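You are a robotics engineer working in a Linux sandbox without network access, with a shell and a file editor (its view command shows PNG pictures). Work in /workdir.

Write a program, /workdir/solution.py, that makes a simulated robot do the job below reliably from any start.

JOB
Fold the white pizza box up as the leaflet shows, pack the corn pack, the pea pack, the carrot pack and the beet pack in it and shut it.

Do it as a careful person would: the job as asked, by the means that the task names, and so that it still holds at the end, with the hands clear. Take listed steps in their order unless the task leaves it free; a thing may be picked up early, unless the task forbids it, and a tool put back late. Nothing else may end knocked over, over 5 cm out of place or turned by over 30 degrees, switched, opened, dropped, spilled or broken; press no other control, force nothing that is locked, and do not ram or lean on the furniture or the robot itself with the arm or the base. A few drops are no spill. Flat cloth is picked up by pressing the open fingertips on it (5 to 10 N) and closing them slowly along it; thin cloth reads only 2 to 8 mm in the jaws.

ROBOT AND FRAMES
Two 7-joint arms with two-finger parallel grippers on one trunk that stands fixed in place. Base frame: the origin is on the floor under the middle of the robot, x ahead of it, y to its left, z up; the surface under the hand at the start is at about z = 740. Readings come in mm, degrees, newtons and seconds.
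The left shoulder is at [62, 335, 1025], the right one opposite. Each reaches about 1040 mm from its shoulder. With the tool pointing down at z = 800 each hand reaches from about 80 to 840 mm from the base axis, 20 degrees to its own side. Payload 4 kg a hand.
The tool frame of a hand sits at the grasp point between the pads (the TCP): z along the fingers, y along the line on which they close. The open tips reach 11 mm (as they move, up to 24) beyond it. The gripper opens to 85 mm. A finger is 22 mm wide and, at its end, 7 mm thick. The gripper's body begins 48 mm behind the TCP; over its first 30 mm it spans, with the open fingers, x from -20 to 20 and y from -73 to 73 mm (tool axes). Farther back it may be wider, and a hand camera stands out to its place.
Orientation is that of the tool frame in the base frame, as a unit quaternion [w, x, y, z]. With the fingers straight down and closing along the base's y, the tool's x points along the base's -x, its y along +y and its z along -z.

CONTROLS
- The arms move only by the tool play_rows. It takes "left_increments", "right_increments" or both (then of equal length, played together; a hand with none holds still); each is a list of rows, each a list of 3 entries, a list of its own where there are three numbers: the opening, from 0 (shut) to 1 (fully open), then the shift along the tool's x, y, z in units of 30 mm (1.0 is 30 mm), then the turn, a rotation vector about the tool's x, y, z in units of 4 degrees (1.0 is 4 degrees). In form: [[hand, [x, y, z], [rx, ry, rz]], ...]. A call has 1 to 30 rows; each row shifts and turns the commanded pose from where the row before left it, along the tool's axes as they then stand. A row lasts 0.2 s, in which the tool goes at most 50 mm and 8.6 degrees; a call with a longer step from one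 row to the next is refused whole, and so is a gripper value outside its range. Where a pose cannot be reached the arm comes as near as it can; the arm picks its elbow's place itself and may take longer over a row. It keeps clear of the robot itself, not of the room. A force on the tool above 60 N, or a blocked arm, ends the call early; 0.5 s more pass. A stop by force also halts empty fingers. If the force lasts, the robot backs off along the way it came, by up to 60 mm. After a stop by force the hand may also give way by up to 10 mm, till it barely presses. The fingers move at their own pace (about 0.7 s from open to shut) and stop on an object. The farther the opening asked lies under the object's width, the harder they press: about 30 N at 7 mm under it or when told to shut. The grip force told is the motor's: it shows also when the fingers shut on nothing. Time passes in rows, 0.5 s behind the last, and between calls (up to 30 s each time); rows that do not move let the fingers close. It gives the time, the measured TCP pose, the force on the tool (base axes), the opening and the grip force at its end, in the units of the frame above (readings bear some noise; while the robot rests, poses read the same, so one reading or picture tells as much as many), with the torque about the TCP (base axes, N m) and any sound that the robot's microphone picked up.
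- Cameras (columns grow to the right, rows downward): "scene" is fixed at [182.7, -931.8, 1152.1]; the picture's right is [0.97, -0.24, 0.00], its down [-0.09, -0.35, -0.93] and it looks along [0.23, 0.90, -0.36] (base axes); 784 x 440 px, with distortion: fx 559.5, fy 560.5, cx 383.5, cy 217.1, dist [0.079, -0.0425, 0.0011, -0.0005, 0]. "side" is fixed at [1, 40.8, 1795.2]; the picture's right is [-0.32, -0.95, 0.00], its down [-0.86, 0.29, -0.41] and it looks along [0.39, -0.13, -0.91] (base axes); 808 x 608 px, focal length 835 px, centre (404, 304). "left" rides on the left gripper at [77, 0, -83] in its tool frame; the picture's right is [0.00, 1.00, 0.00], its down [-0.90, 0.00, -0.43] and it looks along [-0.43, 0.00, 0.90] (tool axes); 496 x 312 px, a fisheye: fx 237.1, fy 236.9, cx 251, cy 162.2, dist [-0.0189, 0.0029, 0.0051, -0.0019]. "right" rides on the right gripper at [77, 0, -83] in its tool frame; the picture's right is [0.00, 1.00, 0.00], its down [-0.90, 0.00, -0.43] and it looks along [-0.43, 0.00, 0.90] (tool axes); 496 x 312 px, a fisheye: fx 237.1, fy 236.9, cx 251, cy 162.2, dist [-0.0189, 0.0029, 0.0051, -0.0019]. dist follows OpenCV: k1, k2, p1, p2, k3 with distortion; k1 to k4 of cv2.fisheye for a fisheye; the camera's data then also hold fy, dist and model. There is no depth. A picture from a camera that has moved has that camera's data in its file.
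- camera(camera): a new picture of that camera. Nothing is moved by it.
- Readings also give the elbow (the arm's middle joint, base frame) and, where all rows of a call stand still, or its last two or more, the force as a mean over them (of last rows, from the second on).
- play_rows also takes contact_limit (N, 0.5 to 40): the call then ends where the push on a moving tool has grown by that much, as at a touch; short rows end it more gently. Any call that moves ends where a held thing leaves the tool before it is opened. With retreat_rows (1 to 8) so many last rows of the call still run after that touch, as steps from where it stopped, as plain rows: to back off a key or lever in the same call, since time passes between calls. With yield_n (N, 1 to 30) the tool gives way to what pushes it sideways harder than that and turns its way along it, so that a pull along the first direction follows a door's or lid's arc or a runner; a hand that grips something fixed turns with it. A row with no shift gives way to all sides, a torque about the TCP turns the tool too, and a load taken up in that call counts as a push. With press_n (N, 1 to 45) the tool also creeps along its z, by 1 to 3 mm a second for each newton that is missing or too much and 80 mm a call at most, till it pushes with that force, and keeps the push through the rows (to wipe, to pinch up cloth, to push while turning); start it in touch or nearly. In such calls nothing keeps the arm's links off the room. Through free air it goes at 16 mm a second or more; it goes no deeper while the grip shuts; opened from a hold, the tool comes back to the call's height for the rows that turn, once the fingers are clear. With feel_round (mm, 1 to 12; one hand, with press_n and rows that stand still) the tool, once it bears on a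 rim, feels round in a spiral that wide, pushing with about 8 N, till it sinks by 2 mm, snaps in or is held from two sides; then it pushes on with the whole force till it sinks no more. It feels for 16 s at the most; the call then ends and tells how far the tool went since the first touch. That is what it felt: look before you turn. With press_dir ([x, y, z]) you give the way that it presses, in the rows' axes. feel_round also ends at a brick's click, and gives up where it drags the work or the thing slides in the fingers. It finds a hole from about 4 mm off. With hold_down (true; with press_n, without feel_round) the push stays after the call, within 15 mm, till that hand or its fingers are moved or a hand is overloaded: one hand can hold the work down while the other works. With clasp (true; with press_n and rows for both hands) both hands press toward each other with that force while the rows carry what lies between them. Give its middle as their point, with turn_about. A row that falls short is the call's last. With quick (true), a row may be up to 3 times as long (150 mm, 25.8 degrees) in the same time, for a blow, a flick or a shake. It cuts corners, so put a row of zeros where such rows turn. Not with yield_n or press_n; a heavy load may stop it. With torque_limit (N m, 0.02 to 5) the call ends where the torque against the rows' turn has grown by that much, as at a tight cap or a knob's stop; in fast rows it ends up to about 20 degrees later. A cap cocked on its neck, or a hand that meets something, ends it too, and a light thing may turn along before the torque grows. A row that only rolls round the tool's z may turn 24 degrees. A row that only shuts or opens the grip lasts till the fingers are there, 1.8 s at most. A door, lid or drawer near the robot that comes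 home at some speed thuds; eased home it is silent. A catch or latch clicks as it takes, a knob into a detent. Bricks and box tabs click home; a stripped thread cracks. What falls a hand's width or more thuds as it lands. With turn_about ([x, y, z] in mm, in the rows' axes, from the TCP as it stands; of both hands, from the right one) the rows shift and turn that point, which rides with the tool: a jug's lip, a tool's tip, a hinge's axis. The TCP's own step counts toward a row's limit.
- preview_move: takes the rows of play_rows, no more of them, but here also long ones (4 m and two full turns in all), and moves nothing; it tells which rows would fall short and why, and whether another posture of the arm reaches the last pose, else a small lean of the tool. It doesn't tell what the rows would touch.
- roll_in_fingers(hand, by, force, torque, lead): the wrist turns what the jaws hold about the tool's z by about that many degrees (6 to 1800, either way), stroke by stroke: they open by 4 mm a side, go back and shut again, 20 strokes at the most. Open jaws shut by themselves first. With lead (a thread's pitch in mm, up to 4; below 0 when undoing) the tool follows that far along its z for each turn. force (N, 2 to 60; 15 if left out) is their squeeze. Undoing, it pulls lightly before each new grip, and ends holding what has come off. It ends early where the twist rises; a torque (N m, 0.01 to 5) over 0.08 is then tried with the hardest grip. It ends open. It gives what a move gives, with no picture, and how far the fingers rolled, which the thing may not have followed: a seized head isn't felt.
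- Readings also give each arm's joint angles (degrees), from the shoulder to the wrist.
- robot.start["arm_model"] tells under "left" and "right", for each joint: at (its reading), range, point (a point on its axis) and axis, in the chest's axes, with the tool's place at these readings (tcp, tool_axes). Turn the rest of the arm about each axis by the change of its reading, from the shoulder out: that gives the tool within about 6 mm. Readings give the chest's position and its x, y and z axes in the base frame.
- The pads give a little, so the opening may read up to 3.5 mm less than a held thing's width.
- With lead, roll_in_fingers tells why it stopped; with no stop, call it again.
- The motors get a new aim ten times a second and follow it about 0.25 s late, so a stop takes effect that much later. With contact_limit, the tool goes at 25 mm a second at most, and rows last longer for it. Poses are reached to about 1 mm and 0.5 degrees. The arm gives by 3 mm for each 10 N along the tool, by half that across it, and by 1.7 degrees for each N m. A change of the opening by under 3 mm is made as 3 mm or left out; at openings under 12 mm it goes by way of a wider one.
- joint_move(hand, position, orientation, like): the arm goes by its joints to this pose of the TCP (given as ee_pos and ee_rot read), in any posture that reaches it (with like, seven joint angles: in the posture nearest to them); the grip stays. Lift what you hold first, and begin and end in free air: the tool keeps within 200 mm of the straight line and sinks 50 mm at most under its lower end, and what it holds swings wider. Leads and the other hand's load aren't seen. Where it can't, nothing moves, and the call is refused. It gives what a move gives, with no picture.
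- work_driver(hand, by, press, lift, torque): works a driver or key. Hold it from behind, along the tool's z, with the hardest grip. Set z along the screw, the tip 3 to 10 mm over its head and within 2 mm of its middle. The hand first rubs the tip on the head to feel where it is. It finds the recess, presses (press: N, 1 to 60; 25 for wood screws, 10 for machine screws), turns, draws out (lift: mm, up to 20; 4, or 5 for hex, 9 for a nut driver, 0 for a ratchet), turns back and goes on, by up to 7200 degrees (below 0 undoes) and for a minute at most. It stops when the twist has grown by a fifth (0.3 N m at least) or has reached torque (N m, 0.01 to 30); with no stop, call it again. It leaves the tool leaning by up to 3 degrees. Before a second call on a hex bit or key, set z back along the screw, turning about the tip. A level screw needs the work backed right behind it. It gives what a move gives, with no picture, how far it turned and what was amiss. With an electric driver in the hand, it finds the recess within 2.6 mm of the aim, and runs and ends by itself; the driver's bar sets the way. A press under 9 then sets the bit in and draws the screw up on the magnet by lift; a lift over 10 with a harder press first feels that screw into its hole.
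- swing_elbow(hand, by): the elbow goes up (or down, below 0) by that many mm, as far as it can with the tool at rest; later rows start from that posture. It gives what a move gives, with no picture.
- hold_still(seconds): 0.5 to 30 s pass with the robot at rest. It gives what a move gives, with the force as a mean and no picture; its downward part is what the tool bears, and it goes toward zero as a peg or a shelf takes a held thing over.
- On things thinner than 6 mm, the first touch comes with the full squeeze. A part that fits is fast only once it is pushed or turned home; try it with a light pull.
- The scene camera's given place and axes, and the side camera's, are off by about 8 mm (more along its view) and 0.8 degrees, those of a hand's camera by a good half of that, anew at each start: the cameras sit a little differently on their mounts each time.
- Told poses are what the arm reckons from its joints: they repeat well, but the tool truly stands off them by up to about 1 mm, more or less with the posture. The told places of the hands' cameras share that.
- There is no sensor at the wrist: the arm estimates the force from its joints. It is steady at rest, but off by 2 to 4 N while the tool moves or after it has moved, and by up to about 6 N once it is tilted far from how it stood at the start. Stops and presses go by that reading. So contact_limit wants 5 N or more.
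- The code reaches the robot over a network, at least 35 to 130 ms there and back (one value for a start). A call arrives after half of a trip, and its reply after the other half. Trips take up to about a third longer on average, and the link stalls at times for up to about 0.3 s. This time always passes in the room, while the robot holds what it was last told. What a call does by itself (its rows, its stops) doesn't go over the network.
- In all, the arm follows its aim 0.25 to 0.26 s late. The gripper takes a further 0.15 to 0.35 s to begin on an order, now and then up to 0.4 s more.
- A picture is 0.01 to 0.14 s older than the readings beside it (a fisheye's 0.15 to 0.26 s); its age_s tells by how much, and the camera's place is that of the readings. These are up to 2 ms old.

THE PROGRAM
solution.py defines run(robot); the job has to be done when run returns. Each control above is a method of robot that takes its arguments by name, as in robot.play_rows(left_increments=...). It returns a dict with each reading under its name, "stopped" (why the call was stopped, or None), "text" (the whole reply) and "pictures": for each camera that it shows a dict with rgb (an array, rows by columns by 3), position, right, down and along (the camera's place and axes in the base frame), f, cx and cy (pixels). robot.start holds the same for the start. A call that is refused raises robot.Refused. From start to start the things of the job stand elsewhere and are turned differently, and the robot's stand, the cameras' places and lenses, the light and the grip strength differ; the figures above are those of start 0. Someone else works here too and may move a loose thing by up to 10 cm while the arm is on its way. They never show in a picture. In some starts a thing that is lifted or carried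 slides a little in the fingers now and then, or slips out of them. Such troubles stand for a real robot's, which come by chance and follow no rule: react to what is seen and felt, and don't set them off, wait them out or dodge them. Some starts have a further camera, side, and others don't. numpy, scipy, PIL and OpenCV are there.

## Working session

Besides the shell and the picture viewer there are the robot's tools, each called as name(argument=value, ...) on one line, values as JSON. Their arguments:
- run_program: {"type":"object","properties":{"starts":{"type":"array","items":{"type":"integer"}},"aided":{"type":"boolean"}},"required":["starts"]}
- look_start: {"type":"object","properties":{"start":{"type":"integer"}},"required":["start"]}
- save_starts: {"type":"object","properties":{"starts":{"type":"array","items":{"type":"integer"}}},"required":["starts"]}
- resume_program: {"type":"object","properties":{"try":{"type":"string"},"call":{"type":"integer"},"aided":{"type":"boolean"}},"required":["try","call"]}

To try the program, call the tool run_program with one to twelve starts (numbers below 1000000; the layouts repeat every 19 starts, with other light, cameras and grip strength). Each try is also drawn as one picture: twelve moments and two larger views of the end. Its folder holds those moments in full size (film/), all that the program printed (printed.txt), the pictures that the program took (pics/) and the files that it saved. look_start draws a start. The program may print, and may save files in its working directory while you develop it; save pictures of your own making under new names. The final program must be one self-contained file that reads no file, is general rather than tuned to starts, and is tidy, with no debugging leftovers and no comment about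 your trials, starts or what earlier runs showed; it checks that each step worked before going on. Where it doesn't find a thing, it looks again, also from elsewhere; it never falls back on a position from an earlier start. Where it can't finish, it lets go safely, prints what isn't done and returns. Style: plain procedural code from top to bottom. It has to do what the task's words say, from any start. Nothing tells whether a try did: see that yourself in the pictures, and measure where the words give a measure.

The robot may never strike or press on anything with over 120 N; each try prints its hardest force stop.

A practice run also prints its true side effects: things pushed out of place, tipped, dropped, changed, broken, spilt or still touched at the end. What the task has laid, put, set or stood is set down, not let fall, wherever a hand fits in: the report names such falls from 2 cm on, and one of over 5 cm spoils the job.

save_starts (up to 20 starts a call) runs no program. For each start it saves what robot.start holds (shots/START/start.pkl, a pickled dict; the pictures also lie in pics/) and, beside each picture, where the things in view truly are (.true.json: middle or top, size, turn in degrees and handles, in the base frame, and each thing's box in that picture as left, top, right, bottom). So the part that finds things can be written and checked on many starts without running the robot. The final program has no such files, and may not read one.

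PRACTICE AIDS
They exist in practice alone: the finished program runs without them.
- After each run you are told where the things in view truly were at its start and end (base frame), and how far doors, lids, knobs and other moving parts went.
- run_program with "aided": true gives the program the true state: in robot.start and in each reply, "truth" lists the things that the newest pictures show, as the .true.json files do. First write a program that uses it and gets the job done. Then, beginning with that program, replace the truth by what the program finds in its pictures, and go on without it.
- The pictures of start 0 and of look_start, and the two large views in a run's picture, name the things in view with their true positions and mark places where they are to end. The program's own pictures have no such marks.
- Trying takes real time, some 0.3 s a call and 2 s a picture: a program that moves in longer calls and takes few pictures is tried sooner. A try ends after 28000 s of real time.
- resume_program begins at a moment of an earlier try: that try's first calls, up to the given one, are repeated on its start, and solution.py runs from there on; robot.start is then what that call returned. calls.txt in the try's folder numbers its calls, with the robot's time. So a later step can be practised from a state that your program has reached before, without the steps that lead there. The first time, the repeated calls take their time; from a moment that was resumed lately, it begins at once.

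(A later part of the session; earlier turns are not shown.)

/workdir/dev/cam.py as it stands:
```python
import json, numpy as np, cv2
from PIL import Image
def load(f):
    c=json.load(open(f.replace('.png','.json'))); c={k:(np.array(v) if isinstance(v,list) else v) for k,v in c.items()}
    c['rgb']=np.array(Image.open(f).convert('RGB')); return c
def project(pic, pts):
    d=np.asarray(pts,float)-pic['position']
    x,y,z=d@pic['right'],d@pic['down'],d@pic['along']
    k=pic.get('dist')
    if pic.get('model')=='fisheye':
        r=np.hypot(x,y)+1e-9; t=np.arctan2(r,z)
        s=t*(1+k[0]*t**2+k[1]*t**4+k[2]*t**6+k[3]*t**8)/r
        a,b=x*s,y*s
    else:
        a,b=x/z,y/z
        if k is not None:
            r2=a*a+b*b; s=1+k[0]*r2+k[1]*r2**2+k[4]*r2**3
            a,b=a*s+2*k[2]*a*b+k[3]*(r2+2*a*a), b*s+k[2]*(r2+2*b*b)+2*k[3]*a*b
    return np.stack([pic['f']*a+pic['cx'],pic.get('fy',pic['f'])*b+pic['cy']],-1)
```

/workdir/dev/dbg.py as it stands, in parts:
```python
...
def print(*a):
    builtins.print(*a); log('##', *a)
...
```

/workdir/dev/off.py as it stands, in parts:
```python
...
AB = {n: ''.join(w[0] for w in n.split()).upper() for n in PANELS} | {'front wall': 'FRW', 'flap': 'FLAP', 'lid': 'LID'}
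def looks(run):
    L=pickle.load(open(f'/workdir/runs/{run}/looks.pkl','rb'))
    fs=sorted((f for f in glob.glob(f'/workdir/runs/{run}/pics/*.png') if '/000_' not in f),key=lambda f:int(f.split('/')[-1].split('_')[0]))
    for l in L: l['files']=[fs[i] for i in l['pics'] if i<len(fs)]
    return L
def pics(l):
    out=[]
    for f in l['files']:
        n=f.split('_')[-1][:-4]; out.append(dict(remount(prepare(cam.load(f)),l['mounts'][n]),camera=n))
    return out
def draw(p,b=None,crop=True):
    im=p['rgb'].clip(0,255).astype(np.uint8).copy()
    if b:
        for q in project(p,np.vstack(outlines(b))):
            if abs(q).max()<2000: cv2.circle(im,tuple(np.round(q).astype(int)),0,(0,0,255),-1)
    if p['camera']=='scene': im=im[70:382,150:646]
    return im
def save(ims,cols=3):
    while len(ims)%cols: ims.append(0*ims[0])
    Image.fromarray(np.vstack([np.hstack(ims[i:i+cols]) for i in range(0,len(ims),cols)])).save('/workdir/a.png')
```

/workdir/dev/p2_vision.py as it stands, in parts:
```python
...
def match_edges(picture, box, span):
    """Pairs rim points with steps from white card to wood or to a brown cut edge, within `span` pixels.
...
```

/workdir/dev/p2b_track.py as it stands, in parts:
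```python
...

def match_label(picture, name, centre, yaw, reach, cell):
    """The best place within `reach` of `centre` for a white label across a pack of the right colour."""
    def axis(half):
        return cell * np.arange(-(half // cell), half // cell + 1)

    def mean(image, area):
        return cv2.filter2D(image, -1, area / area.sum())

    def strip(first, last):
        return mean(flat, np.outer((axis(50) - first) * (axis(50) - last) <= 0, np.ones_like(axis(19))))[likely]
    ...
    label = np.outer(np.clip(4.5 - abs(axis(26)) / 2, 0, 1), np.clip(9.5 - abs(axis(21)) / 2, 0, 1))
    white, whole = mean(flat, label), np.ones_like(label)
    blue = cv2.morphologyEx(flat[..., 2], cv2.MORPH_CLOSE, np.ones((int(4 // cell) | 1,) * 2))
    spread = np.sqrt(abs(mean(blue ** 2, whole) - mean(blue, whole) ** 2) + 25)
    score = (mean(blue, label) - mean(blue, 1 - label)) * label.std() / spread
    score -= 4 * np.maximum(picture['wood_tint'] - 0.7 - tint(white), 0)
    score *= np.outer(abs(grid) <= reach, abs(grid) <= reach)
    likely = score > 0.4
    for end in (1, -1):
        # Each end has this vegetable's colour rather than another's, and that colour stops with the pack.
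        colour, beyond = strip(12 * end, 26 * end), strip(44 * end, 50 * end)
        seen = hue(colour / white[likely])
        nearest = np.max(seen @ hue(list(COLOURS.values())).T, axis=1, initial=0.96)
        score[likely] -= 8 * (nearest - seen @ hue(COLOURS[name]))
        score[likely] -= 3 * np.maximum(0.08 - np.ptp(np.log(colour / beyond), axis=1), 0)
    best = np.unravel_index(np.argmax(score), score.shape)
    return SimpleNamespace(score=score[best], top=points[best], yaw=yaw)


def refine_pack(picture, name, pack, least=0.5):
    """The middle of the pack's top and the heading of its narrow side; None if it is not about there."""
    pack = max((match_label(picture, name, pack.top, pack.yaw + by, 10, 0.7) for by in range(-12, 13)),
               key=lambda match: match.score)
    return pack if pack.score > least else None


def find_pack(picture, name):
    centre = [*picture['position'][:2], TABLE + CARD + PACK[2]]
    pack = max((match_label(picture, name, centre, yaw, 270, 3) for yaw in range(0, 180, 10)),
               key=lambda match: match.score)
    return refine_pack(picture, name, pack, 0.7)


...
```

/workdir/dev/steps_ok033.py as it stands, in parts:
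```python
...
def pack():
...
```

run_program(starts=[4,6,8,10], aided=true)

```text
start 4: the program ran to its end; ended at 1258 s after 752 calls; force stops 0; side effects: none; picture: runs/041_start4/film.png
truly, at the start (base frame, mm): white pizza box middle [426.0, -132.0, 741.0], turned -169.0 degrees; corn pack middle [408.0, 160.0, 753.0], turned 21.0 degrees; white pizza box inside top [426.0, -134.0, 743.0], turned -169.0 degrees; pea pack middle [482.0, 185.0, 753.0], turned 16.0 degrees; carrot pack middle [378.0, 251.0, 753.0], turned 14.0 degrees; beet pack middle [452.0, 276.0, 753.0], turned 20.0 degrees; pack tray middle [430.0, 218.0, 745.0], turned 18.0 degrees; white pizza box left side middle [530.0, -112.0, 741.0], turned to -0.0 degrees (shut 90.0, open 0.0); white pizza box front wall middle [405.0, -22.0, 741.0], turned to -0.0 degrees (shut 90.0, open 0.0); white pizza box left front ear middle [509.0, -1.0, 741.0], turned to -0.0 degrees (shut 90.0, open 0.0); white pizza box wall top middle [399.0, 6.0, 741.0], turned to -0.0 degrees (shut 90.0, open 0.0); white pizza box inner wall middle [394.0, 33.0, 741.0], turned to 0.0 degrees (shut 90.0, open 0.0); white pizza box right side middle [321.0, -152.0, 741.0], turned to 0.0 degrees (shut 90.0, open 0.0); white pizza box back wall middle [447.0, -242.0, 741.0], turned to -0.0 degrees (shut 90.0, open 0.0); white pizza box right front ear middle [300.0, -41.0, 741.0], turned to -0.0 degrees (shut 90.0, open 0.0); white pizza box left back ear middle [551.0, -221.0, 741.0], turned to 0.0 degrees (shut 90.0, open 0.0)
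truly, at the end (base frame, mm): white pizza box middle [421.0, -36.0, 741.0], turned -179.0 degrees; corn pack middle [408.0, 160.0, 753.0], turned 21.0 degrees; white pizza box inside top [421.0, -38.0, 743.0], turned -179.0 degrees; pea pack middle [482.0, 185.0, 753.0], turned 16.0 degrees; carrot pack middle [378.0, 251.0, 753.0], turned 14.0 degrees; beet pack middle [452.0, 276.0, 753.0], turned 20.0 degrees; white pizza box lid flap middle [427.0, -282.0, 885.0], turned to 54.2 degrees (shut 90.0, open 0.0); white pizza box wall top middle [419.0, 47.0, 791.0], turned to 90.6 degrees (shut 90.0, open 0.0); white pizza box front wall middle [419.0, 51.0, 767.0], turned to 89.4 degrees (shut 90.0, open 0.0); white pizza box inner wall middle [419.0, 43.0, 767.0], turned to 88.6 degrees (shut 90.0, open 0.0); white pizza box left front ear middle [472.0, 48.0, 767.0], turned to 89.6 degrees (shut 90.0, open 0.0); pack tray middle [430.0, 218.0, 745.0], turned 18.0 degrees; white pizza box lid middle [425.0, -229.0, 807.0], turned to 38.5 degrees (shut 90.0, open 0.0); white pizza box left side middle [503.0, -34.0, 767.0], turned to 89.5 degrees (shut 90.0, open 0.0); white pizza box right lid wing middle [350.0, -219.0, 822.0], turned to 95.2 degrees (shut 90.0, open 0.0); white pizza box right side middle [339.0, -38.0, 767.0], turned to 89.5 degrees (shut 90.0, open 0.0)
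truly, parts that move: white pizza box left side turns from 90 (shut) to 0 (open) degrees: -0 at the start, -0 to 141.2 on the way, 89.5 at the end; white pizza box front wall turns from 90 (shut) to 0 (open) degrees: -0 at the start, -0 to 91.5 on the way, 89.4 at the end; white pizza box left front ear turns from 90 (shut) to 0 (open) degrees: -0 at the start, -13.9 to 155.8 on the way, 89.6 at the end; white pizza box wall top turns from 90 (shut) to 0 (open) degrees: -0 at the start, -0 to 91.6 on the way, 90.6 at the end; white pizza box inner wall turns from 90 (shut) to 0 (open) degrees: 0 at the start, 0 to 119.9 on the way, 88.6 at the end; white pizza box right side turns from 90 (shut) to 0 (open) degrees: 0 at the start, 0 to 142.4 on the way, 89.5 at the end; white pizza box back wall turns from 90 (shut) to 0 (open) degrees: -0 at the start, -1.3 to 8.2 on the way, 8.1 at the end; white pizza box right front ear turns from 90 (shut) to 0 (open) degrees: -0 at the start, -17.6 to 157.6 on the way, 89.6 at the end
Setback: the back wall does not stay folded
Setback: the back wall does not stay folded
Setback: the back wall does not stay folded
Setback: the back wall does not stay folded
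Giving up: it went wrong again and again. Not done: raise the back wall, pack the corn pack, pack the pea pack, pack the carrot pack, pack the beet pack, shut the lid

start 6: the program ran to its end; ended at 746 s after 517 calls; force stops 0; side effects: none; picture: runs/041_start6/film.png
truly, at the start (base frame, mm): white pizza box middle [337.0, -162.0, 741.0], turned 178.0 degrees; corn pack middle [379.0, 330.0, 753.0], turned -159.0 degrees; white pizza box inside top [337.0, -164.0, 743.0], turned 178.0 degrees; pea pack middle [305.0, 305.0, 753.0], turned -164.0 degrees; carrot pack middle [409.0, 239.0, 753.0], turned -166.0 degrees; beet pack middle [335.0, 214.0, 753.0], turned -160.0 degrees; white pizza box front wall middle [342.0, -51.0, 741.0], turned to -0.0 degrees (shut 90.0, open 0.0); white pizza box wall top middle [343.0, -22.0, 741.0], turned to -0.0 degrees (shut 90.0, open 0.0); white pizza box inner wall middle [344.0, 6.0, 741.0], turned to -0.0 degrees (shut 90.0, open 0.0); white pizza box left front ear middle [448.0, -54.0, 741.0], turned to -0.0 degrees (shut 90.0, open 0.0); white pizza box right front ear middle [235.0, -46.0, 741.0], turned to -0.0 degrees (shut 90.0, open 0.0); white pizza box left side middle [444.0, -167.0, 741.0], turned to -0.0 degrees (shut 90.0, open 0.0); white pizza box right side middle [230.0, -158.0, 741.0], turned to -0.0 degrees (shut 90.0, open 0.0); box folding leaflet middle [643.0, -182.0, 873.0], turned -85.0 degrees; pack tray middle [357.0, 272.0, 745.0], turned -162.0 degrees; white pizza box back wall middle [332.0, -274.0, 741.0], turned to -0.0 degrees (shut 90.0, open 0.0)
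truly, at the end (base frame, mm): white pizza box middle [420.0, -43.0, 741.0], turned -180.0 degrees; corn pack middle [387.0, -75.0, 752.0], turned -90.0 degrees; white pizza box inside top [420.0, -45.0, 743.0], turned -180.0 degrees; pea pack middle [305.0, 305.0, 753.0], turned -164.0 degrees; carrot pack middle [409.0, 239.0, 753.0], turned -166.0 degrees; beet pack middle [335.0, 214.0, 753.0], turned -160.0 degrees; white pizza box lid flap middle [420.0, -260.0, 923.0], turned to 55.3 degrees (shut 90.0, open 0.0); white pizza box right lid wing middle [345.0, -204.0, 852.0], turned to 96.7 degrees (shut 90.0, open 0.0); white pizza box right side middle [338.0, -43.0, 767.0], turned to 89.2 degrees (shut 90.0, open 0.0); white pizza box right back ear middle [366.0, -127.0, 767.0], turned to 88.7 degrees (shut 90.0, open 0.0); white pizza box lid middle [420.0, -218.0, 838.0], turned to 14.7 degrees (shut 90.0, open 0.0); white pizza box wall top middle [420.0, 40.0, 792.0], turned to 86.1 degrees (shut 90.0, open 0.0); white pizza box left lid wing middle [494.0, -204.0, 852.0], turned to 96.4 degrees (shut 90.0, open 0.0); white pizza box back wall middle [420.0, -150.0, 757.0], turned to 38.6 degrees (shut 90.0, open 0.0); white pizza box right front ear middle [367.0, 40.0, 767.0], turned to 89.6 degrees (shut 90.0, open 0.0); white pizza box left back ear middle [473.0, -127.0, 767.0], turned to 89.2 degrees (shut 90.0, open 0.0)
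truly, parts that move: white pizza box front wall turns from 90 (shut) to 0 (open) degrees: -0 at the start, -0 to 91.6 on the way, 89.4 at the end; white pizza box wall top turns from 90 (shut) to 0 (open) degrees: -0 at the start, -0 to 90.7 on the way, 86.1 at the end; white pizza box inner wall turns from 90 (shut) to 0 (open) degrees: -0 at the start, -0 to 120.3 on the way, 93.1 at the end; white pizza box left front ear turns from 90 (shut) to 0 (open) degrees: -0 at the start, -14.1 to 156 on the way, 89.6 at the end; white pizza box right front ear turns from 90 (shut) to 0 (open) degrees: -0 at the start, -14.6 to 157.3 on the way, 89.6 at the end; white pizza box left side turns from 90 (shut) to 0 (open) degrees: -0 at the start, -0 to 141.3 on the way, 89.2 at the end; white pizza box right side turns from 90 (shut) to 0 (open) degrees: -0 at the start, -0 to 141.6 on the way, 89.2 at the end; white pizza box back wall turns from 90 (shut) to 0 (open) degrees: -0 at the start, -0.7 to 39.2 on the way, 38.6 at the end
Setback: the corn pack does not lie in its place
Setback: the corn pack does not lie in its place
Setback: the corn pack does not lie in its place
Setback: the corn pack does not lie in its place
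Giving up: it went wrong again and again. Not done: pack the corn pack, pack the pea pack, pack the carrot pack, pack the beet pack, shut the lid

start 8: the program ran to its end; ended at 870 s after 601 calls; force stops 1, the hardest at 73 N; side effects: none; picture: runs/041_start8/film.png
truly, at the start (base frame, mm): white pizza box middle [462.0, -112.0, 741.0], turned 147.0 degrees; corn pack middle [445.0, 175.0, 753.0], turned 7.0 degrees; white pizza box inside top [461.0, -113.0, 743.0], turned 147.0 degrees; pea pack middle [523.0, 181.0, 753.0], turned 2.0 degrees; carrot pack middle [438.0, 271.0, 753.0], turned 0.0 degrees; beet pack middle [516.0, 277.0, 753.0], turned 6.0 degrees; pack tray middle [480.0, 226.0, 745.0], turned 4.0 degrees; white pizza box back wall middle [401.0, -205.0, 741.0], turned to -0.0 degrees (shut 90.0, open 0.0); white pizza box right side middle [372.0, -54.0, 741.0], turned to 0.0 degrees (shut 90.0, open 0.0); white pizza box left side middle [551.0, -169.0, 741.0], turned to -0.0 degrees (shut 90.0, open 0.0); white pizza box front wall middle [522.0, -18.0, 741.0], turned to -0.0 degrees (shut 90.0, open 0.0); white pizza box right back ear middle [312.0, -147.0, 741.0], turned to 0.0 degrees (shut 90.0, open 0.0); white pizza box left back ear middle [491.0, -263.0, 741.0], turned to 0.0 degrees (shut 90.0, open 0.0); white pizza box wall top middle [538.0, 6.0, 741.0], turned to -0.0 degrees (shut 90.0, open 0.0); white pizza box right front ear middle [433.0, 41.0, 741.0], turned to -0.0 degrees (shut 90.0, open 0.0); white pizza box left front ear middle [612.0, -75.0, 741.0], turned to -0.0 degrees (shut 90.0, open 0.0)
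truly, at the end (base frame, mm): white pizza box middle [421.0, -29.0, 741.0], turned 180.0 degrees; corn pack middle [385.0, -66.0, 752.0], turned 91.0 degrees; white pizza box inside top [421.0, -31.0, 743.0], turned 180.0 degrees; pea pack middle [456.0, -66.0, 752.0], turned 90.0 degrees; carrot pack middle [385.0, -2.0, 752.0], turned 90.0 degrees; beet pack middle [457.0, -1.0, 752.0], turned 90.0 degrees; white pizza box wall top middle [422.0, 54.0, 791.0], turned to 91.7 degrees (shut 90.0, open 0.0); white pizza box back wall middle [421.0, -117.0, 767.0], turned to 87.6 degrees (shut 90.0, open 0.0); white pizza box right back ear middle [368.0, -113.0, 767.0], turned to 89.4 degrees (shut 90.0, open 0.0); white pizza box left back ear middle [475.0, -113.0, 767.0], turned to 89.4 degrees (shut 90.0, open 0.0); white pizza box front wall middle [422.0, 58.0, 767.0], turned to 89.4 degrees (shut 90.0, open 0.0); white pizza box inner wall middle [422.0, 50.0, 767.0], turned to 87.5 degrees (shut 90.0, open 0.0); white pizza box lid flap middle [422.0, 46.0, 768.0], turned to 86.1 degrees (shut 90.0, open 0.0); white pizza box lid middle [421.0, -36.0, 790.0], turned to 93.6 degrees (shut 90.0, open 0.0); white pizza box left front ear middle [474.0, 54.0, 767.0], turned to 89.6 degrees (shut 90.0, open 0.0); white pizza box right front ear middle [369.0, 54.0, 767.0], turned to 89.6 degrees (shut 90.0, open 0.0)
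truly, parts that move: white pizza box back wall turns from 90 (shut) to 0 (open) degrees: -0 at the start, -1.2 to 90.5 on the way, 87.6 at the end; white pizza box right side turns from 90 (shut) to 0 (open) degrees: 0 at the start, 0 to 141.7 on the way, 89.8 at the end; white pizza box left side turns from 90 (shut) to 0 (open) degrees: -0 at the start, -0 to 140.8 on the way, 89.8 at the end; white pizza box front wall turns from 90 (shut) to 0 (open) degrees: -0 at the start, -0 to 91.7 on the way, 89.4 at the end; white pizza box right back ear turns from 90 (shut) to 0 (open) degrees: 0 at the start, -14.7 to 157.7 on the way, 89.4 at the end; white pizza box left back ear turns from 90 (shut) to 0 (open) degrees: 0 at the start, -13.1 to 157.9 on the way, 89.4 at the end; white pizza box wall top turns from 90 (shut) to 0 (open) degrees: -0 at the start, -0 to 95.4 on the way, 91.7 at the end; white pizza box right front ear turns from 90 (shut) to 0 (open) degrees: -0 at the start, -14.7 to 157.4 on the way, 89.6 at the end
Setback: the arm was stopped: stopped in row 8 (left hand): the force on the tool passed its limit at 73 N (the readings are from after the stop); the commanded pose is now the measured one
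The box is folded, packed and shut.

start 10: the program ran to its end; ended at 776 s after 513 calls; force stops 0; side effects: none; picture: runs/041_start10/film.png
truly, at the start (base frame, mm): white pizza box middle [355.0, -150.0, 741.0], turned -177.0 degrees; corn pack middle [320.0, 143.0, 753.0], turned -2.0 degrees; white pizza box inside top [355.0, -152.0, 743.0], turned -177.0 degrees; pea pack middle [398.0, 136.0, 753.0], turned -7.0 degrees; carrot pack middle [329.0, 238.0, 753.0], turned -9.0 degrees; beet pack middle [407.0, 231.0, 753.0], turned -3.0 degrees; box folding leaflet middle [694.0, -229.0, 873.0], turned -84.0 degrees; white pizza box left side middle [462.0, -145.0, 741.0], turned to -0.0 degrees (shut 90.0, open 0.0); white pizza box left back ear middle [467.0, -256.0, 741.0], turned to 0.0 degrees (shut 90.0, open 0.0); white pizza box left front ear middle [456.0, -32.0, 741.0], turned to -0.0 degrees (shut 90.0, open 0.0); pack tray middle [363.0, 187.0, 745.0], turned -5.0 degrees; white pizza box back wall middle [361.0, -262.0, 741.0], turned to -0.0 degrees (shut 90.0, open 0.0); white pizza box front wall middle [349.0, -39.0, 741.0], turned to -0.0 degrees (shut 90.0, open 0.0); white pizza box wall top middle [348.0, -10.0, 741.0], turned to -0.0 degrees (shut 90.0, open 0.0); white pizza box left lid wing middle [463.0, -366.0, 741.0], turned to 0.0 degrees (shut 90.0, open 0.0); white pizza box inner wall middle [347.0, 18.0, 741.0], turned to -0.0 degrees (shut 90.0, open 0.0)
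truly, at the end (base frame, mm): white pizza box middle [428.0, -47.0, 741.0], turned 178.0 degrees; corn pack middle [395.0, -78.0, 752.0], turned -92.0 degrees; white pizza box inside top [428.0, -48.0, 743.0], turned 178.0 degrees; pea pack middle [465.0, -79.0, 752.0], turned -92.0 degrees; carrot pack middle [396.0, -14.0, 752.0], turned -92.0 degrees; beet pack middle [466.0, -16.0, 752.0], turned -93.0 degrees; white pizza box wall top middle [431.0, 37.0, 792.0], turned to 87.2 degrees (shut 90.0, open 0.0); white pizza box back wall middle [425.0, -134.0, 767.0], turned to 87.6 degrees (shut 90.0, open 0.0); white pizza box left back ear middle [478.0, -132.0, 767.0], turned to 89.5 degrees (shut 90.0, open 0.0); white pizza box front wall middle [432.0, 40.0, 767.0], turned to 89.4 degrees (shut 90.0, open 0.0); white pizza box right back ear middle [371.0, -128.0, 767.0], turned to 89.5 degrees (shut 90.0, open 0.0); white pizza box inner wall middle [431.0, 33.0, 767.0], turned to 92.0 degrees (shut 90.0, open 0.0); white pizza box lid flap middle [431.0, 29.0, 768.0], turned to 86.1 degrees (shut 90.0, open 0.0); white pizza box lid middle [428.0, -54.0, 790.0], turned to 93.6 degrees (shut 90.0, open 0.0); white pizza box right front ear middle [379.0, 39.0, 767.0], turned to 89.6 degrees (shut 90.0, open 0.0); white pizza box left front ear middle [484.0, 35.0, 767.0], turned to 89.6 degrees (shut 90.0, open 0.0)
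truly, parts that move: white pizza box left side turns from 90 (shut) to 0 (open) degrees: -0 at the start, -0 to 140.6 on the way, 89.4 at the end; white pizza box left back ear turns from 90 (shut) to 0 (open) degrees: 0 at the start, -12.6 to 157.1 on the way, 89.5 at the end; white pizza box left front ear turns from 90 (shut) to 0 (open) degrees: -0 at the start, -12.6 to 154.3 on the way, 89.6 at the end; white pizza box back wall turns from 90 (shut) to 0 (open) degrees: -0 at the start, -0.9 to 90.5 on the way, 87.6 at the end; white pizza box front wall turns from 90 (shut) to 0 (open) degrees: -0 at the start, -0 to 91.7 on the way, 89.4 at the end; white pizza box wall top turns from 90 (shut) to 0 (open) degrees: -0 at the start, -0 to 90.8 on the way, 87.2 at the end; white pizza box left lid wing turns from 90 (shut) to 0 (open) degrees: 0 at the start, 0 to 163.7 on the way, 97.3 at the end; white pizza box inner wall turns from 90 (shut) to 0 (open) degrees: -0 at the start, -0 to 120.2 on the way, 92 at the end
The box is folded, packed and shut.
```

```bash
cd /workdir; ./lg 4 | grep -A30 -m1 raise_back_wall | cut -c1-140; echo; ./lg 8 | grep -B12 -A3 -m1 "##" | cut -c1-170; echo;  ./lg 6 "PACK|##"; ./lg 8 PACK | cut -c1-70; ./lg 10 PACK | cut -c1-70
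```

```text
402 560s raise_back_wall:13 L tip 1,-131,129 F 0,1,0 w0.0 box=444,-48/178 
403 565s raise_back_wall:14 L tip -0,-125,134 F 2,-0,-0 w0.0 q 19,31,18,114,-64,57,46  
404 568s tries:3 R tip -1,319,249 F 1,0,1 w85.3  
  LOOK 48 444.2,-35.6/178.2 moved 13.6 BW:3  err 0.2,12.4/0.2 FRW+15 FLAP-29 (0.7s) 
408 570s raise_back_wall:16 L tip 1,-79,71 F 1,-0,1 w0.0  
409 572s raise_back_wall:17 L tip -0,-78,53 F 1,-1,1 w0.0  
410 573s raise_back_wall:18 L tip -1,-79,46 F 1,0,2 w0.0 box=444,-49/178 
411 574s raise_back_wall:18 L tip -1,-79,38 F 2,-1,1 w0.0  
412 575s raise_back_wall:18 L tip -0,-79,31 F 2,-1,1 w0.0 box=444,-50/178 
413 577s raise_back_wall:21 R tip -0,346,52 F 3,1,2 w31.7  
414 578s raise_back_wall:22 R tip -0,315,26 F 3,2,2 w31.7  
415 580s raise_back_wall:23 R tip -1,320,26 F 3,8,2 w3.2 FRW=90 LID=2 FLAP=36 box=446,-44/178 
416 586s raise_back_wall:26 R tip 1,148,208 F -1,0,1 w3.2 FRW=89 LID=70 FLAP=42 box=443,-53/178 
417 589s raise_back_wall:27 R tip 1,265,134 F 1,-0,2 w2.9 LID=45 FLAP=47 box=443,-49/178 
418 590s raise_back_wall:28 R tip 0,265,135 F 1,-1,1 w32.0 LID=39 FLAP=48 box=443,-50/178 
419 592s raise_back_wall:29 R tip 1,340,190 F 1,-0,0 w85.3 LID=30 
  LOOK 49 442.9,-44.6/178.5 moved 10.0 BW:3  err -0.1,5.4/0.5 FRW+15 LID-4 (0.8s) 
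423 598s raise_back_wall:34 R tip 1,334,62 F 2,1,2 w0.0  
424 604s raise_back_wall:37 R tip -2,14,174 F 1,1,1 w0.0 LID=101 FW=106 NW=105 box=444,-61/179 
425 607s raise_back_wall:37 R tip -2,14,174 F 1,1,2 w0.0  
426 610s raise_back_wall:38 R tip 0,332,141 F 2,1,2 w0.0 LID=38 FLAP=57 box=443,-47/178 
427 615s tries:3 R tip -1,325,250 F 1,-0,1 w85.3 box=443,-49/178 
  LOOK 50 442.4,-48.6/177.9 moved 5.3 BW:9  err -0.6,0.4/-0.1 FRW+15 (0.8s) 
431 617s raise_back_wall:16 L tip -1,-79,70 F 1,-1,-1 w0.0 box=443,-55/178 
432 619s raise_back_wall:17 L tip 0,-79,53 F 2,-1,1 w0.0 box=443,-56/178 
433 620s raise_back_wall:18 L tip -0,-79,50 F 2,-0,4 w0.0 FRW=90 box=443,-58/178 
434 621s raise_back_wall:18 L tip -0,-79,33 F 2,-0,1 w0.0 FRW=89 box=443,-63/178 
435 622s raise_back_wall:18 L tip 0,-78,26 F 1,-1,2 w0.0  
436 626s raise_back_wall:34 R tip 0,333,62 F 2,2,2 w0.0 LID=42 FW=98 NW=96 
437 633s raise_back_wall:37 R tip -0,14,175 F 1,2,2 w0.0 LID=99 FW=106 NW=105 box=442,-71/178 
438 635s raise_back_wall:37 R tip 0,14,175 F 1,2,2 w0.0  

  LOOK 71 441.9,-49.7/178.1 moved 2.9  err -0.1,-2.7/0.1  (0.7s) 
541 766s shut_lid:13 R tip -1,340,171 F 2,-1,1 w85.2  
542 768s shut_lid:14 L tip 0,-115,40 F -1,-2,-1 w0.0  
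543 769s shut_lid:15 L tip 0,-94,39 F -1,-3,-1 w0.0 FRW=90 corn=405,-81,752/89/0 pea =476,-83,752/89/0 carr=407,-18,752/88/0 beet=479,-19,752/88/0 
544 771s shut_lid:16 R tip -0,262,40 F 3,0,1 w85.2 box=442,-48/178 
545 775s shut_lid:17 R tip -0,114,42 F 2,2,-0 w85.2 FBE=90 NBE=90 BW=90 LID=25 box=442,-47/178 corn=404,-80,752/88/0 pea =476,-83,752/88/0 carr=407,-17,752/88/0 
546 777s shut_lid:18 R tip 1,52,62 F 2,1,2 w86.0 LID=63 box=442,-46/178 corn=405,-79,752/89/0 pea =476,-81,752/89/0 carr=407,-16,752/88/0 beet=479,-17,752/88/0 
547 779s shut_lid:19 L tip 0,-105,100 F -2,-3,-1 w0.0 FRW=89 LID=64 FLAP=58 box=442,-43/178 corn=405,-77,752/89/0 pea =476,-79,752/89/0 carr=407,-14,752/89/0 beet=479,-15
548 781s shut_lid:20 L tip 0,-74,85 F -3,-6,-2 w0.0 FBE=89 NBE=89 BW=84 LID=70 FLAP=108 
549 784s shut_lid:22 L tip 0,-74,57 F -2,-3,-2 w0.0 R tip 0,48,56 F 3,2,4 w86.4 BW=86 LID=79 FLAP=120 box=443,-45/178 corn=405,-79,752/89/0 pea =477,-80,752/89/0 carr=407
550 786s shut_lid:24 L tip 0,-62,98 F -3,-2,-1 w0.0 BW=87 FLAP=90 
551 789s shut_lid:25 L tip -1,-59,93 F -1,0,5 w10.0 FRW=90 WT=95 IW=85 BW=86 LID=80 FW=96 FLAP=89 STOP stopped in row 8 (left hand): the force on the tool passed its limi
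## Setback: the arm was stopped: stopped in row 8 (left hand): the force on the tool passed its limit at 73 N (the readings are from after the stop); the commanded pose i
552 791s let_go:6 L tip -1,-60,93 F -1,1,0 w26.0 FBE=90 NBE=90 FRW=89 WT=94 IW=86 BW=90 LID=76 FLAP=94 box=443,-44/178 corn=406,-77,752/89/0 pea =477,-79,752/89/0 carr=40
553 792s let_go:10 L tip -0,-92,170 F -2,0,-2 w24.8 BW=89 LID=77 FLAP=93 
554 794s let_go:10 R tip -0,95,181 F 2,-0,-0 w85.2 BW=58 LID=52 FLAP=65 

  PACK 45 corn pack 378.1,331.4/21 s0.76 err -0.9,1.4/0 
  PACK 46 corn pack 377.8,332.1/22 s0.86 err -1.2,2.1/1 
  PACK 48 corn pack None None 
## Setback: the corn pack does not lie in its place
  PACK 52 corn pack None None 
  PACK 53 corn pack 385.4,-73.9/98 s0.80 err -1.6,0.1/8 
  PACK 54 corn pack 385.4,-73.9/90 s0.84 err -1.6,0.1/0 
  PACK 56 corn pack None None 
## Setback: the corn pack does not lie in its place
  PACK 58 corn pack None None 
  PACK 59 corn pack 384.6,-74.2/98 s0.80 err -1.4,-0.2/8 
  PACK 60 corn pack 383.9,-74.9/89 s0.85 err -2.1,-0.9/-1 
  PACK 62 corn pack None None 
## Setback: the corn pack does not lie in its place
  PACK 64 corn pack None None 
  PACK 65 corn pack 384.8,-74.0/98 s0.79 err -1.2,0.0/8 
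  PACK 66 corn pack 384.1,-74.0/89 s0.84 err -1.9,0.0/-1 
  PACK 68 corn pack None None 
## Setback: the corn pack does not lie in its place
## Giving up: it went wrong again and again. Not done: pack the corn pack, pack the pea pack, pack the carrot pack, pack the beet pack, shut the lid
  PACK 55 corn pack 445.2,174.2/8 s0.80 err 0.2,-0.8/1 
  PACK 56 corn pack 444.5,174.2/7 s0.83 err -0.5,-0.8/0 
  PACK 58 corn pack 410.0,-77.5/268 s0.57 err 5.0,0.5/0 
  PACK 59 pea pack 522.1,179.8/2 s0.84 err -0.9,-1.2/0 
  PACK 60 pea pack 522.0,180.5/2 s0.84 err -1.0,-0.5/0 
  PACK 62 pea pack 477.8,-79.5/268 s0.86 err 1.8,0.5/0 
  PACK 63 carrot pack 437.8,269.4/0 s0.87 err -0.2,-1.6/0 
  PACK 64 carrot pack 437.8,270.1/0 s0.86 err -0.2,-0.9/0 
  PACK 66 carrot pack 409.1,-16.6/274 s0.81 err 2.1,0.4/5 
  PACK 67 beet pack 514.8,275.5/6 s0.87 err -1.2,-1.5/0 
  PACK 68 beet pack 515.4,276.3/6 s0.84 err -0.6,-0.7/0 
  PACK 70 beet pack 480.3,-18.6/269 s0.85 err 1.3,-0.6/1 
  PACK 49 corn pack 320.0,141.1/-3 s0.79 err -0.0,-1.9/-1 
  PACK 50 corn pack 320.7,140.3/-3 s0.63 err 0.7,-2.7/-1 
  PACK 52 corn pack 395.0,-80.6/266 s0.53 err -1.0,-0.6/-1 
  PACK 53 pea pack 397.8,133.2/173 s0.82 err -0.2,-2.8/0 
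  PACK 54 pea pack 398.5,133.1/172 s0.70 err 0.5,-2.9/-1 
  PACK 56 pea pack 463.7,-80.9/267 s0.83 err -1.3,0.1/0 
  PACK 57 carrot pack 329.1,236.8/171 s0.83 err 0.1,-1.2/0 
  PACK 58 carrot pack 330.4,235.9/170 s0.57 err 1.4,-2.1/-1 
  PACK 60 carrot pack 395.0,-18.4/270 s0.66 err -1.0,-0.4/2 
  PACK 61 beet pack 407.6,229.7/-2 s0.82 err 0.6,-1.3/1 
  PACK 62 beet pack 407.6,229.0/-4 s0.72 err 0.6,-2.0/-1 
  PACK 64 beet pack 464.4,-19.8/268 s0.83 err -0.6,-0.8/0 
```

```bash
cd /workdir && ./lg 4 "LOOK" | sed -n 34,50p | cut -c1-120; cat > /tmp/v.py <<'E'
exec(open('/workdir/dev/off.py').read())
ims=[]
for run,i in (('041_start4',48),('041_start8',71)):
    l=looks(run)[i]; P=pics(l)
    t=l['after']; print({AB.get(k,k):round(float(v)) for k,v in t.items()})
    for p in P:
        im=draw(dict(p,camera='x'),t)
        for q in match_edges(p,t,3)[1]: cv2.circle(im,tuple(np.round(q).astype(int)),1,(0,255,0),-1)
        ims.append(im[70:382,150:646] if p['camera']=='scene' else im)
for run,i in (('041_start6',48),('041_start8',58),('041_start10',58)):
    ims.append(draw(pics(looks(run)[i])[-1]))
save(ims)
E
python3 /tmp/v.py
```

```text
  LOOK 33 475.2,-122.8/181.0 moved 1.2 FRW:104  err 0.2,1.2/0.0 FRW+15 (0.7s) 
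  LOOK 34 475.1,-122.8/181.0 moved 0.2  err 0.1,1.2/-0.0 FRW+15 (0.1s) 
  LOOK 35 475.3,-122.8/181.0 moved 0.2  err 0.3,1.2/-0.0 FRW+15 (0.1s) 
  LOOK 36 432.0,-41.9/180.1 moved 2.4  err -0.0,1.1/0.1 FRW+15 (0.1s) 
  LOOK 37 431.8,-42.8/180.1 moved 1.1  err -0.2,0.2/0.1  (0.1s) 
  LOOK 38 432.0,-43.9/180.1 moved 1.4 NW:-1  err 0.0,-0.9/0.1  (0.7s) 
  LOOK 39 439.9,-44.7/179.1 moved 10.3  err -0.1,-0.7/0.1 NW+22 (0.1s) 
  LOOK 40 439.8,-45.0/179.1 moved 0.3 NW:96  err -0.2,-1.0/0.1  (0.6s) 
  LOOK 41 439.5,-45.1/178.9 moved 0.9  err 0.5,-1.1/-0.1  (0.1s) 
  LOOK 42 441.7,-47.7/178.9 moved 3.4 FW:-0  err 0.7,-0.7/-0.1  (0.7s) 
  LOOK 43 443.3,-49.3/178.1 moved 4.2  err 0.3,-0.3/0.1 FW+14 (0.1s) 
  LOOK 44 443.5,-49.0/178.1 moved 0.5 FW:99  err 0.5,0.0/0.1  (0.7s) 
  LOOK 45 443.3,-48.0/178.2 moved 1.1  err 0.3,-1.0/0.2  (0.1s) 
  LOOK 46 444.5,-49.6/178.2 moved 2.1 FLAP:-0  err 0.5,-0.6/0.2  (0.6s) 
  LOOK 47 444.9,-49.2/178.2 moved 0.7 FLAP:54  err -0.1,-0.2/0.2  (0.6s) 
  LOOK 48 444.2,-35.6/178.2 moved 13.6 BW:3  err 0.2,12.4/0.2 FRW+15 FLAP-29 (0.7s) 
  LOOK 49 442.9,-44.6/178.5 moved 10.0 BW:3  err -0.1,5.4/0.5 FRW+15 LID-4 (0.8s) 
{'B': 0, 'FRW': 104, 'WT': 90, 'IW': 90, 'BW': 3, 'LID': 0, 'FLAP': 28, 'NS': 89, 'NBE': 87, 'NFE': 90, 'NW': 96, 'FS': 89, 'FBE': 88, 'FFE': 90, 'FW': 99, 'x': 444, 'y': -36, 'yaw': 178}
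{'B': 0, 'FRW': 89, 'WT': 90, 'IW': 90, 'BW': 38, 'LID': 15, 'FLAP': 55, 'NS': 90, 'NBE': 88, 'NFE': 90, 'NW': 97, 'FS': 90, 'FBE': 88, 'FFE': 90, 'FW': 98, 'x': 442, 'y': -50, 'yaw': 178}
```

View /workdir/a.png

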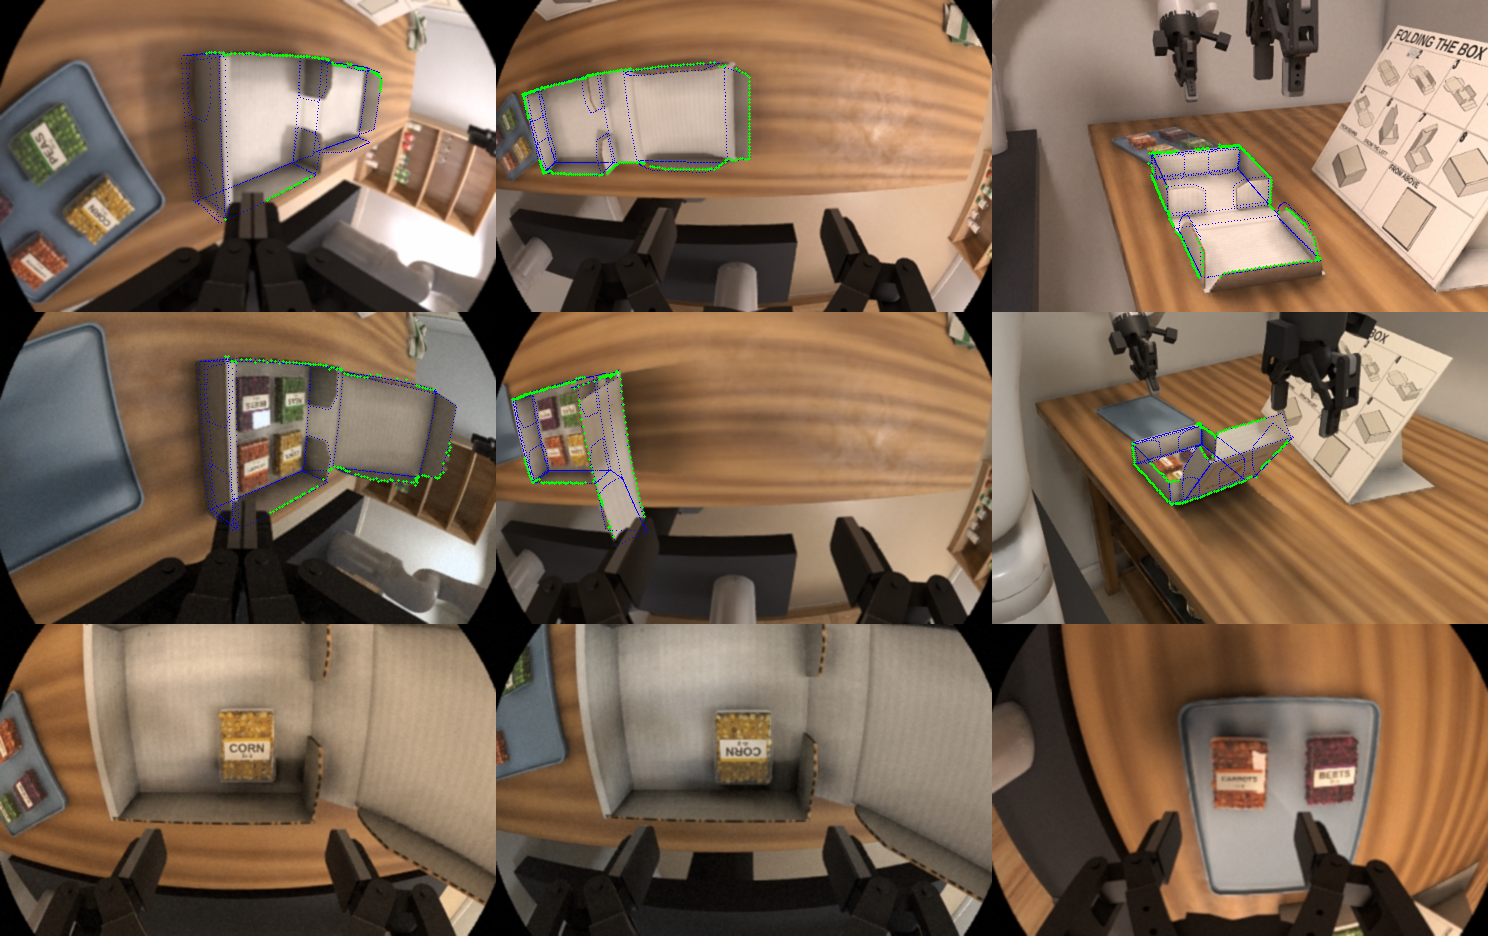

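```bash
cd /workdir && ./lg 10 | grep -A18 -m1 "shut_lid:13" | sed 's/corn=.*//' | cut -c1-150; ./lg 8 LOOK | tail -7 | cut -c1-100; python3 - <<'E'
s=open('dev/p2b_track.py').read()
s=s.replace('''def match_label(picture, name, centre, yaw, reach, cell):
    """The best place within `reach` of `centre` for a white label across a pack of the right colour."""''','''def match_label(picture, name, centre, yaw, reach, cell):
    """The best place within `reach` of `centre` for a white label across the named pack, or across any."""''')
s=s.replace("    for end in (1, -1):\n        # Each","    for end in (1, -1) if name else ():\n        # Each")
s=s.replace("def refine_pack(picture, name, pack, least=0.5):","def refine_pack(picture, pack, name=None):").replace("return pack if pack.score > least else None","return pack if pack.score > (0.7 if name else 0.5) else None").replace("return refine_pack(picture, name, pack, 0.7)","return refine_pack(picture, pack, name)")
open('dev/p2b_track.py','w').write(s)
E
cat > /tmp/v.py <<'E'
exec(open('/workdir/dev/off.py').read())
for run in ('039_start1','041_start6','041_start8','041_start10'):
    out=[]
    for i,l in enumerate(looks(run)):
        if l['kind']!='pack' or len(l['near'])>1: continue
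        p=pics(l)[-1]; k=l['near'][0]
        m=max((match_label(p,None,k.top,k.yaw+by,10,0.7) for by in range(-12,13,2)),key=lambda m:m.score)
        e=SimpleNamespace(top=k.top+[0,60,0],yaw=k.yaw)
        n=max((match_label(p,None,e.top,k.yaw+by,10,0.7) for by in range(-12,13,4)),key=lambda m:m.score)
        out.append('%s %.2f(%.2f)'%(l['name'][:4],m.score,n.score))
    print(run,*out)
E
python3 /tmp/v.py
```

```text
494 734s shut_lid:13 R tip 1,340,170 F 1,1,-0 w84.9  
495 736s shut_lid:14 L tip 0,-114,39 F -1,-0,-2 w0.0  
496 737s shut_lid:15 L tip 1,-93,39 F -2,-1,-0 w0.0  
497 739s shut_lid:16 R tip 0,262,40 F 1,0,1 w84.9  
498 743s shut_lid:17 R tip 1,115,42 F -0,4,2 w85.2 FBE=90 NBE=90 FRW=90 BW=90 LID=25 box=428,-47/178 
499 745s shut_lid:18 R tip 0,52,60 F 1,2,2 w85.5 LID=65 
500 747s shut_lid:19 L tip 1,-104,100 F -1,-1,0 w0.0 FRW=89 FLAP=55 box=428,-43/177 
501 750s shut_lid:20 L tip 0,-73,85 F -2,-4,-0 w0.0 FBE=89 NBE=89 BW=85 LID=70 FLAP=110 box=428,-44/177 
502 752s shut_lid:22 L tip 0,-74,57 F -3,-4,1 w0.0 R tip -0,49,55 F 1,4,5 w86.1 BW=86 LID=80 FLAP=120 box=428,-47/178 
503 754s shut_lid:24 L tip 1,-61,98 F -1,1,1 w0.0 BW=88 FW=97 NW=96 FLAP=94 
504 757s shut_lid:25 L tip 0,-62,51 F -1,1,4 w0.0 FBE=90 NBE=90 LID=93 FLAP=86 pea =465,-79,752/-92/0 
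505 762s shut_lid:26 LID=94 
506 765s shut_lid:27 R tip 1,118,138 F 0,1,1 w84.9  
507 767s shut_lid:28 L tip 0,-136,128 F -1,-0,-0 w0.0  
508 773s shut_lid:29  
  LOOK 66 423.3,-47.2/178.3 moved 6.5 LID:104  err -4.7,-0.2/0.3 LID+10 (0.7s) 
## The box is folded, packed and shut.
512 775s let_go:10 L tip -6,-161,173 F 0,-1,-0 w0.0  
513 776s let_go:10 R tip -4,129,189 F 1,0,-0 w84.9  
  LOOK 69 442.3,-47.2/178.2 moved 1.2  err 0.3,-0.2/0.2  (0.7s) 
  LOOK 71 441.9,-49.7/178.1 moved 2.9  err -0.1,-2.7/0.1  (0.7s) 
  LOOK 72 443.6,-43.2/178.8 moved 8.6  err 0.6,0.8/0.8 WT-4 LID-63 FLAP+34 (0.9s) 
  LOOK 73 443.0,-43.4/179.0 moved 1.1  err 0.0,0.6/1.0 WT-4 FLAP+35 (0.9s) 
  LOOK 74 421.4,-43.1/180.1 moved 1.8  err 0.4,-0.1/0.1 FLAP+33 (0.9s) 
  LOOK 75 422.2,-30.2/179.7 moved 14.0  err 1.2,12.8/-0.3 LID-63 FLAP+94 (0.9s) 
  LOOK 76 421.5,-29.3/180.1 moved 2.3 LID:93  err 0.5,-0.3/0.1  (0.7s) 
039_start1 corn 0.84(0.08) corn 0.83(0.48) pea  0.86(0.06) pea  0.83(0.39) carr 0.86(0.12)
041_start6 corn 0.86(0.09) corn 0.87(0.51) corn 0.84(0.33) corn 0.87(0.51) corn 0.85(0.33) corn 0.86(0.52) corn 0.84(0.33) corn 0.87(0.52)
041_start8 corn 0.83(0.02) corn 0.85(0.44) pea  0.84(-0.00) pea  0.86(0.47) carr 0.86(0.12) carr 0.86(0.15) beet 0.84(0.12) beet 0.85(0.13)
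041_start10 corn 0.63(0.21) corn 0.86(0.47) pea  0.70(-0.00) pea  0.83(0.33) carr 0.57(0.18) carr 0.86(0.16) beet 0.72(0.09) beet 0.83(0.18)
```

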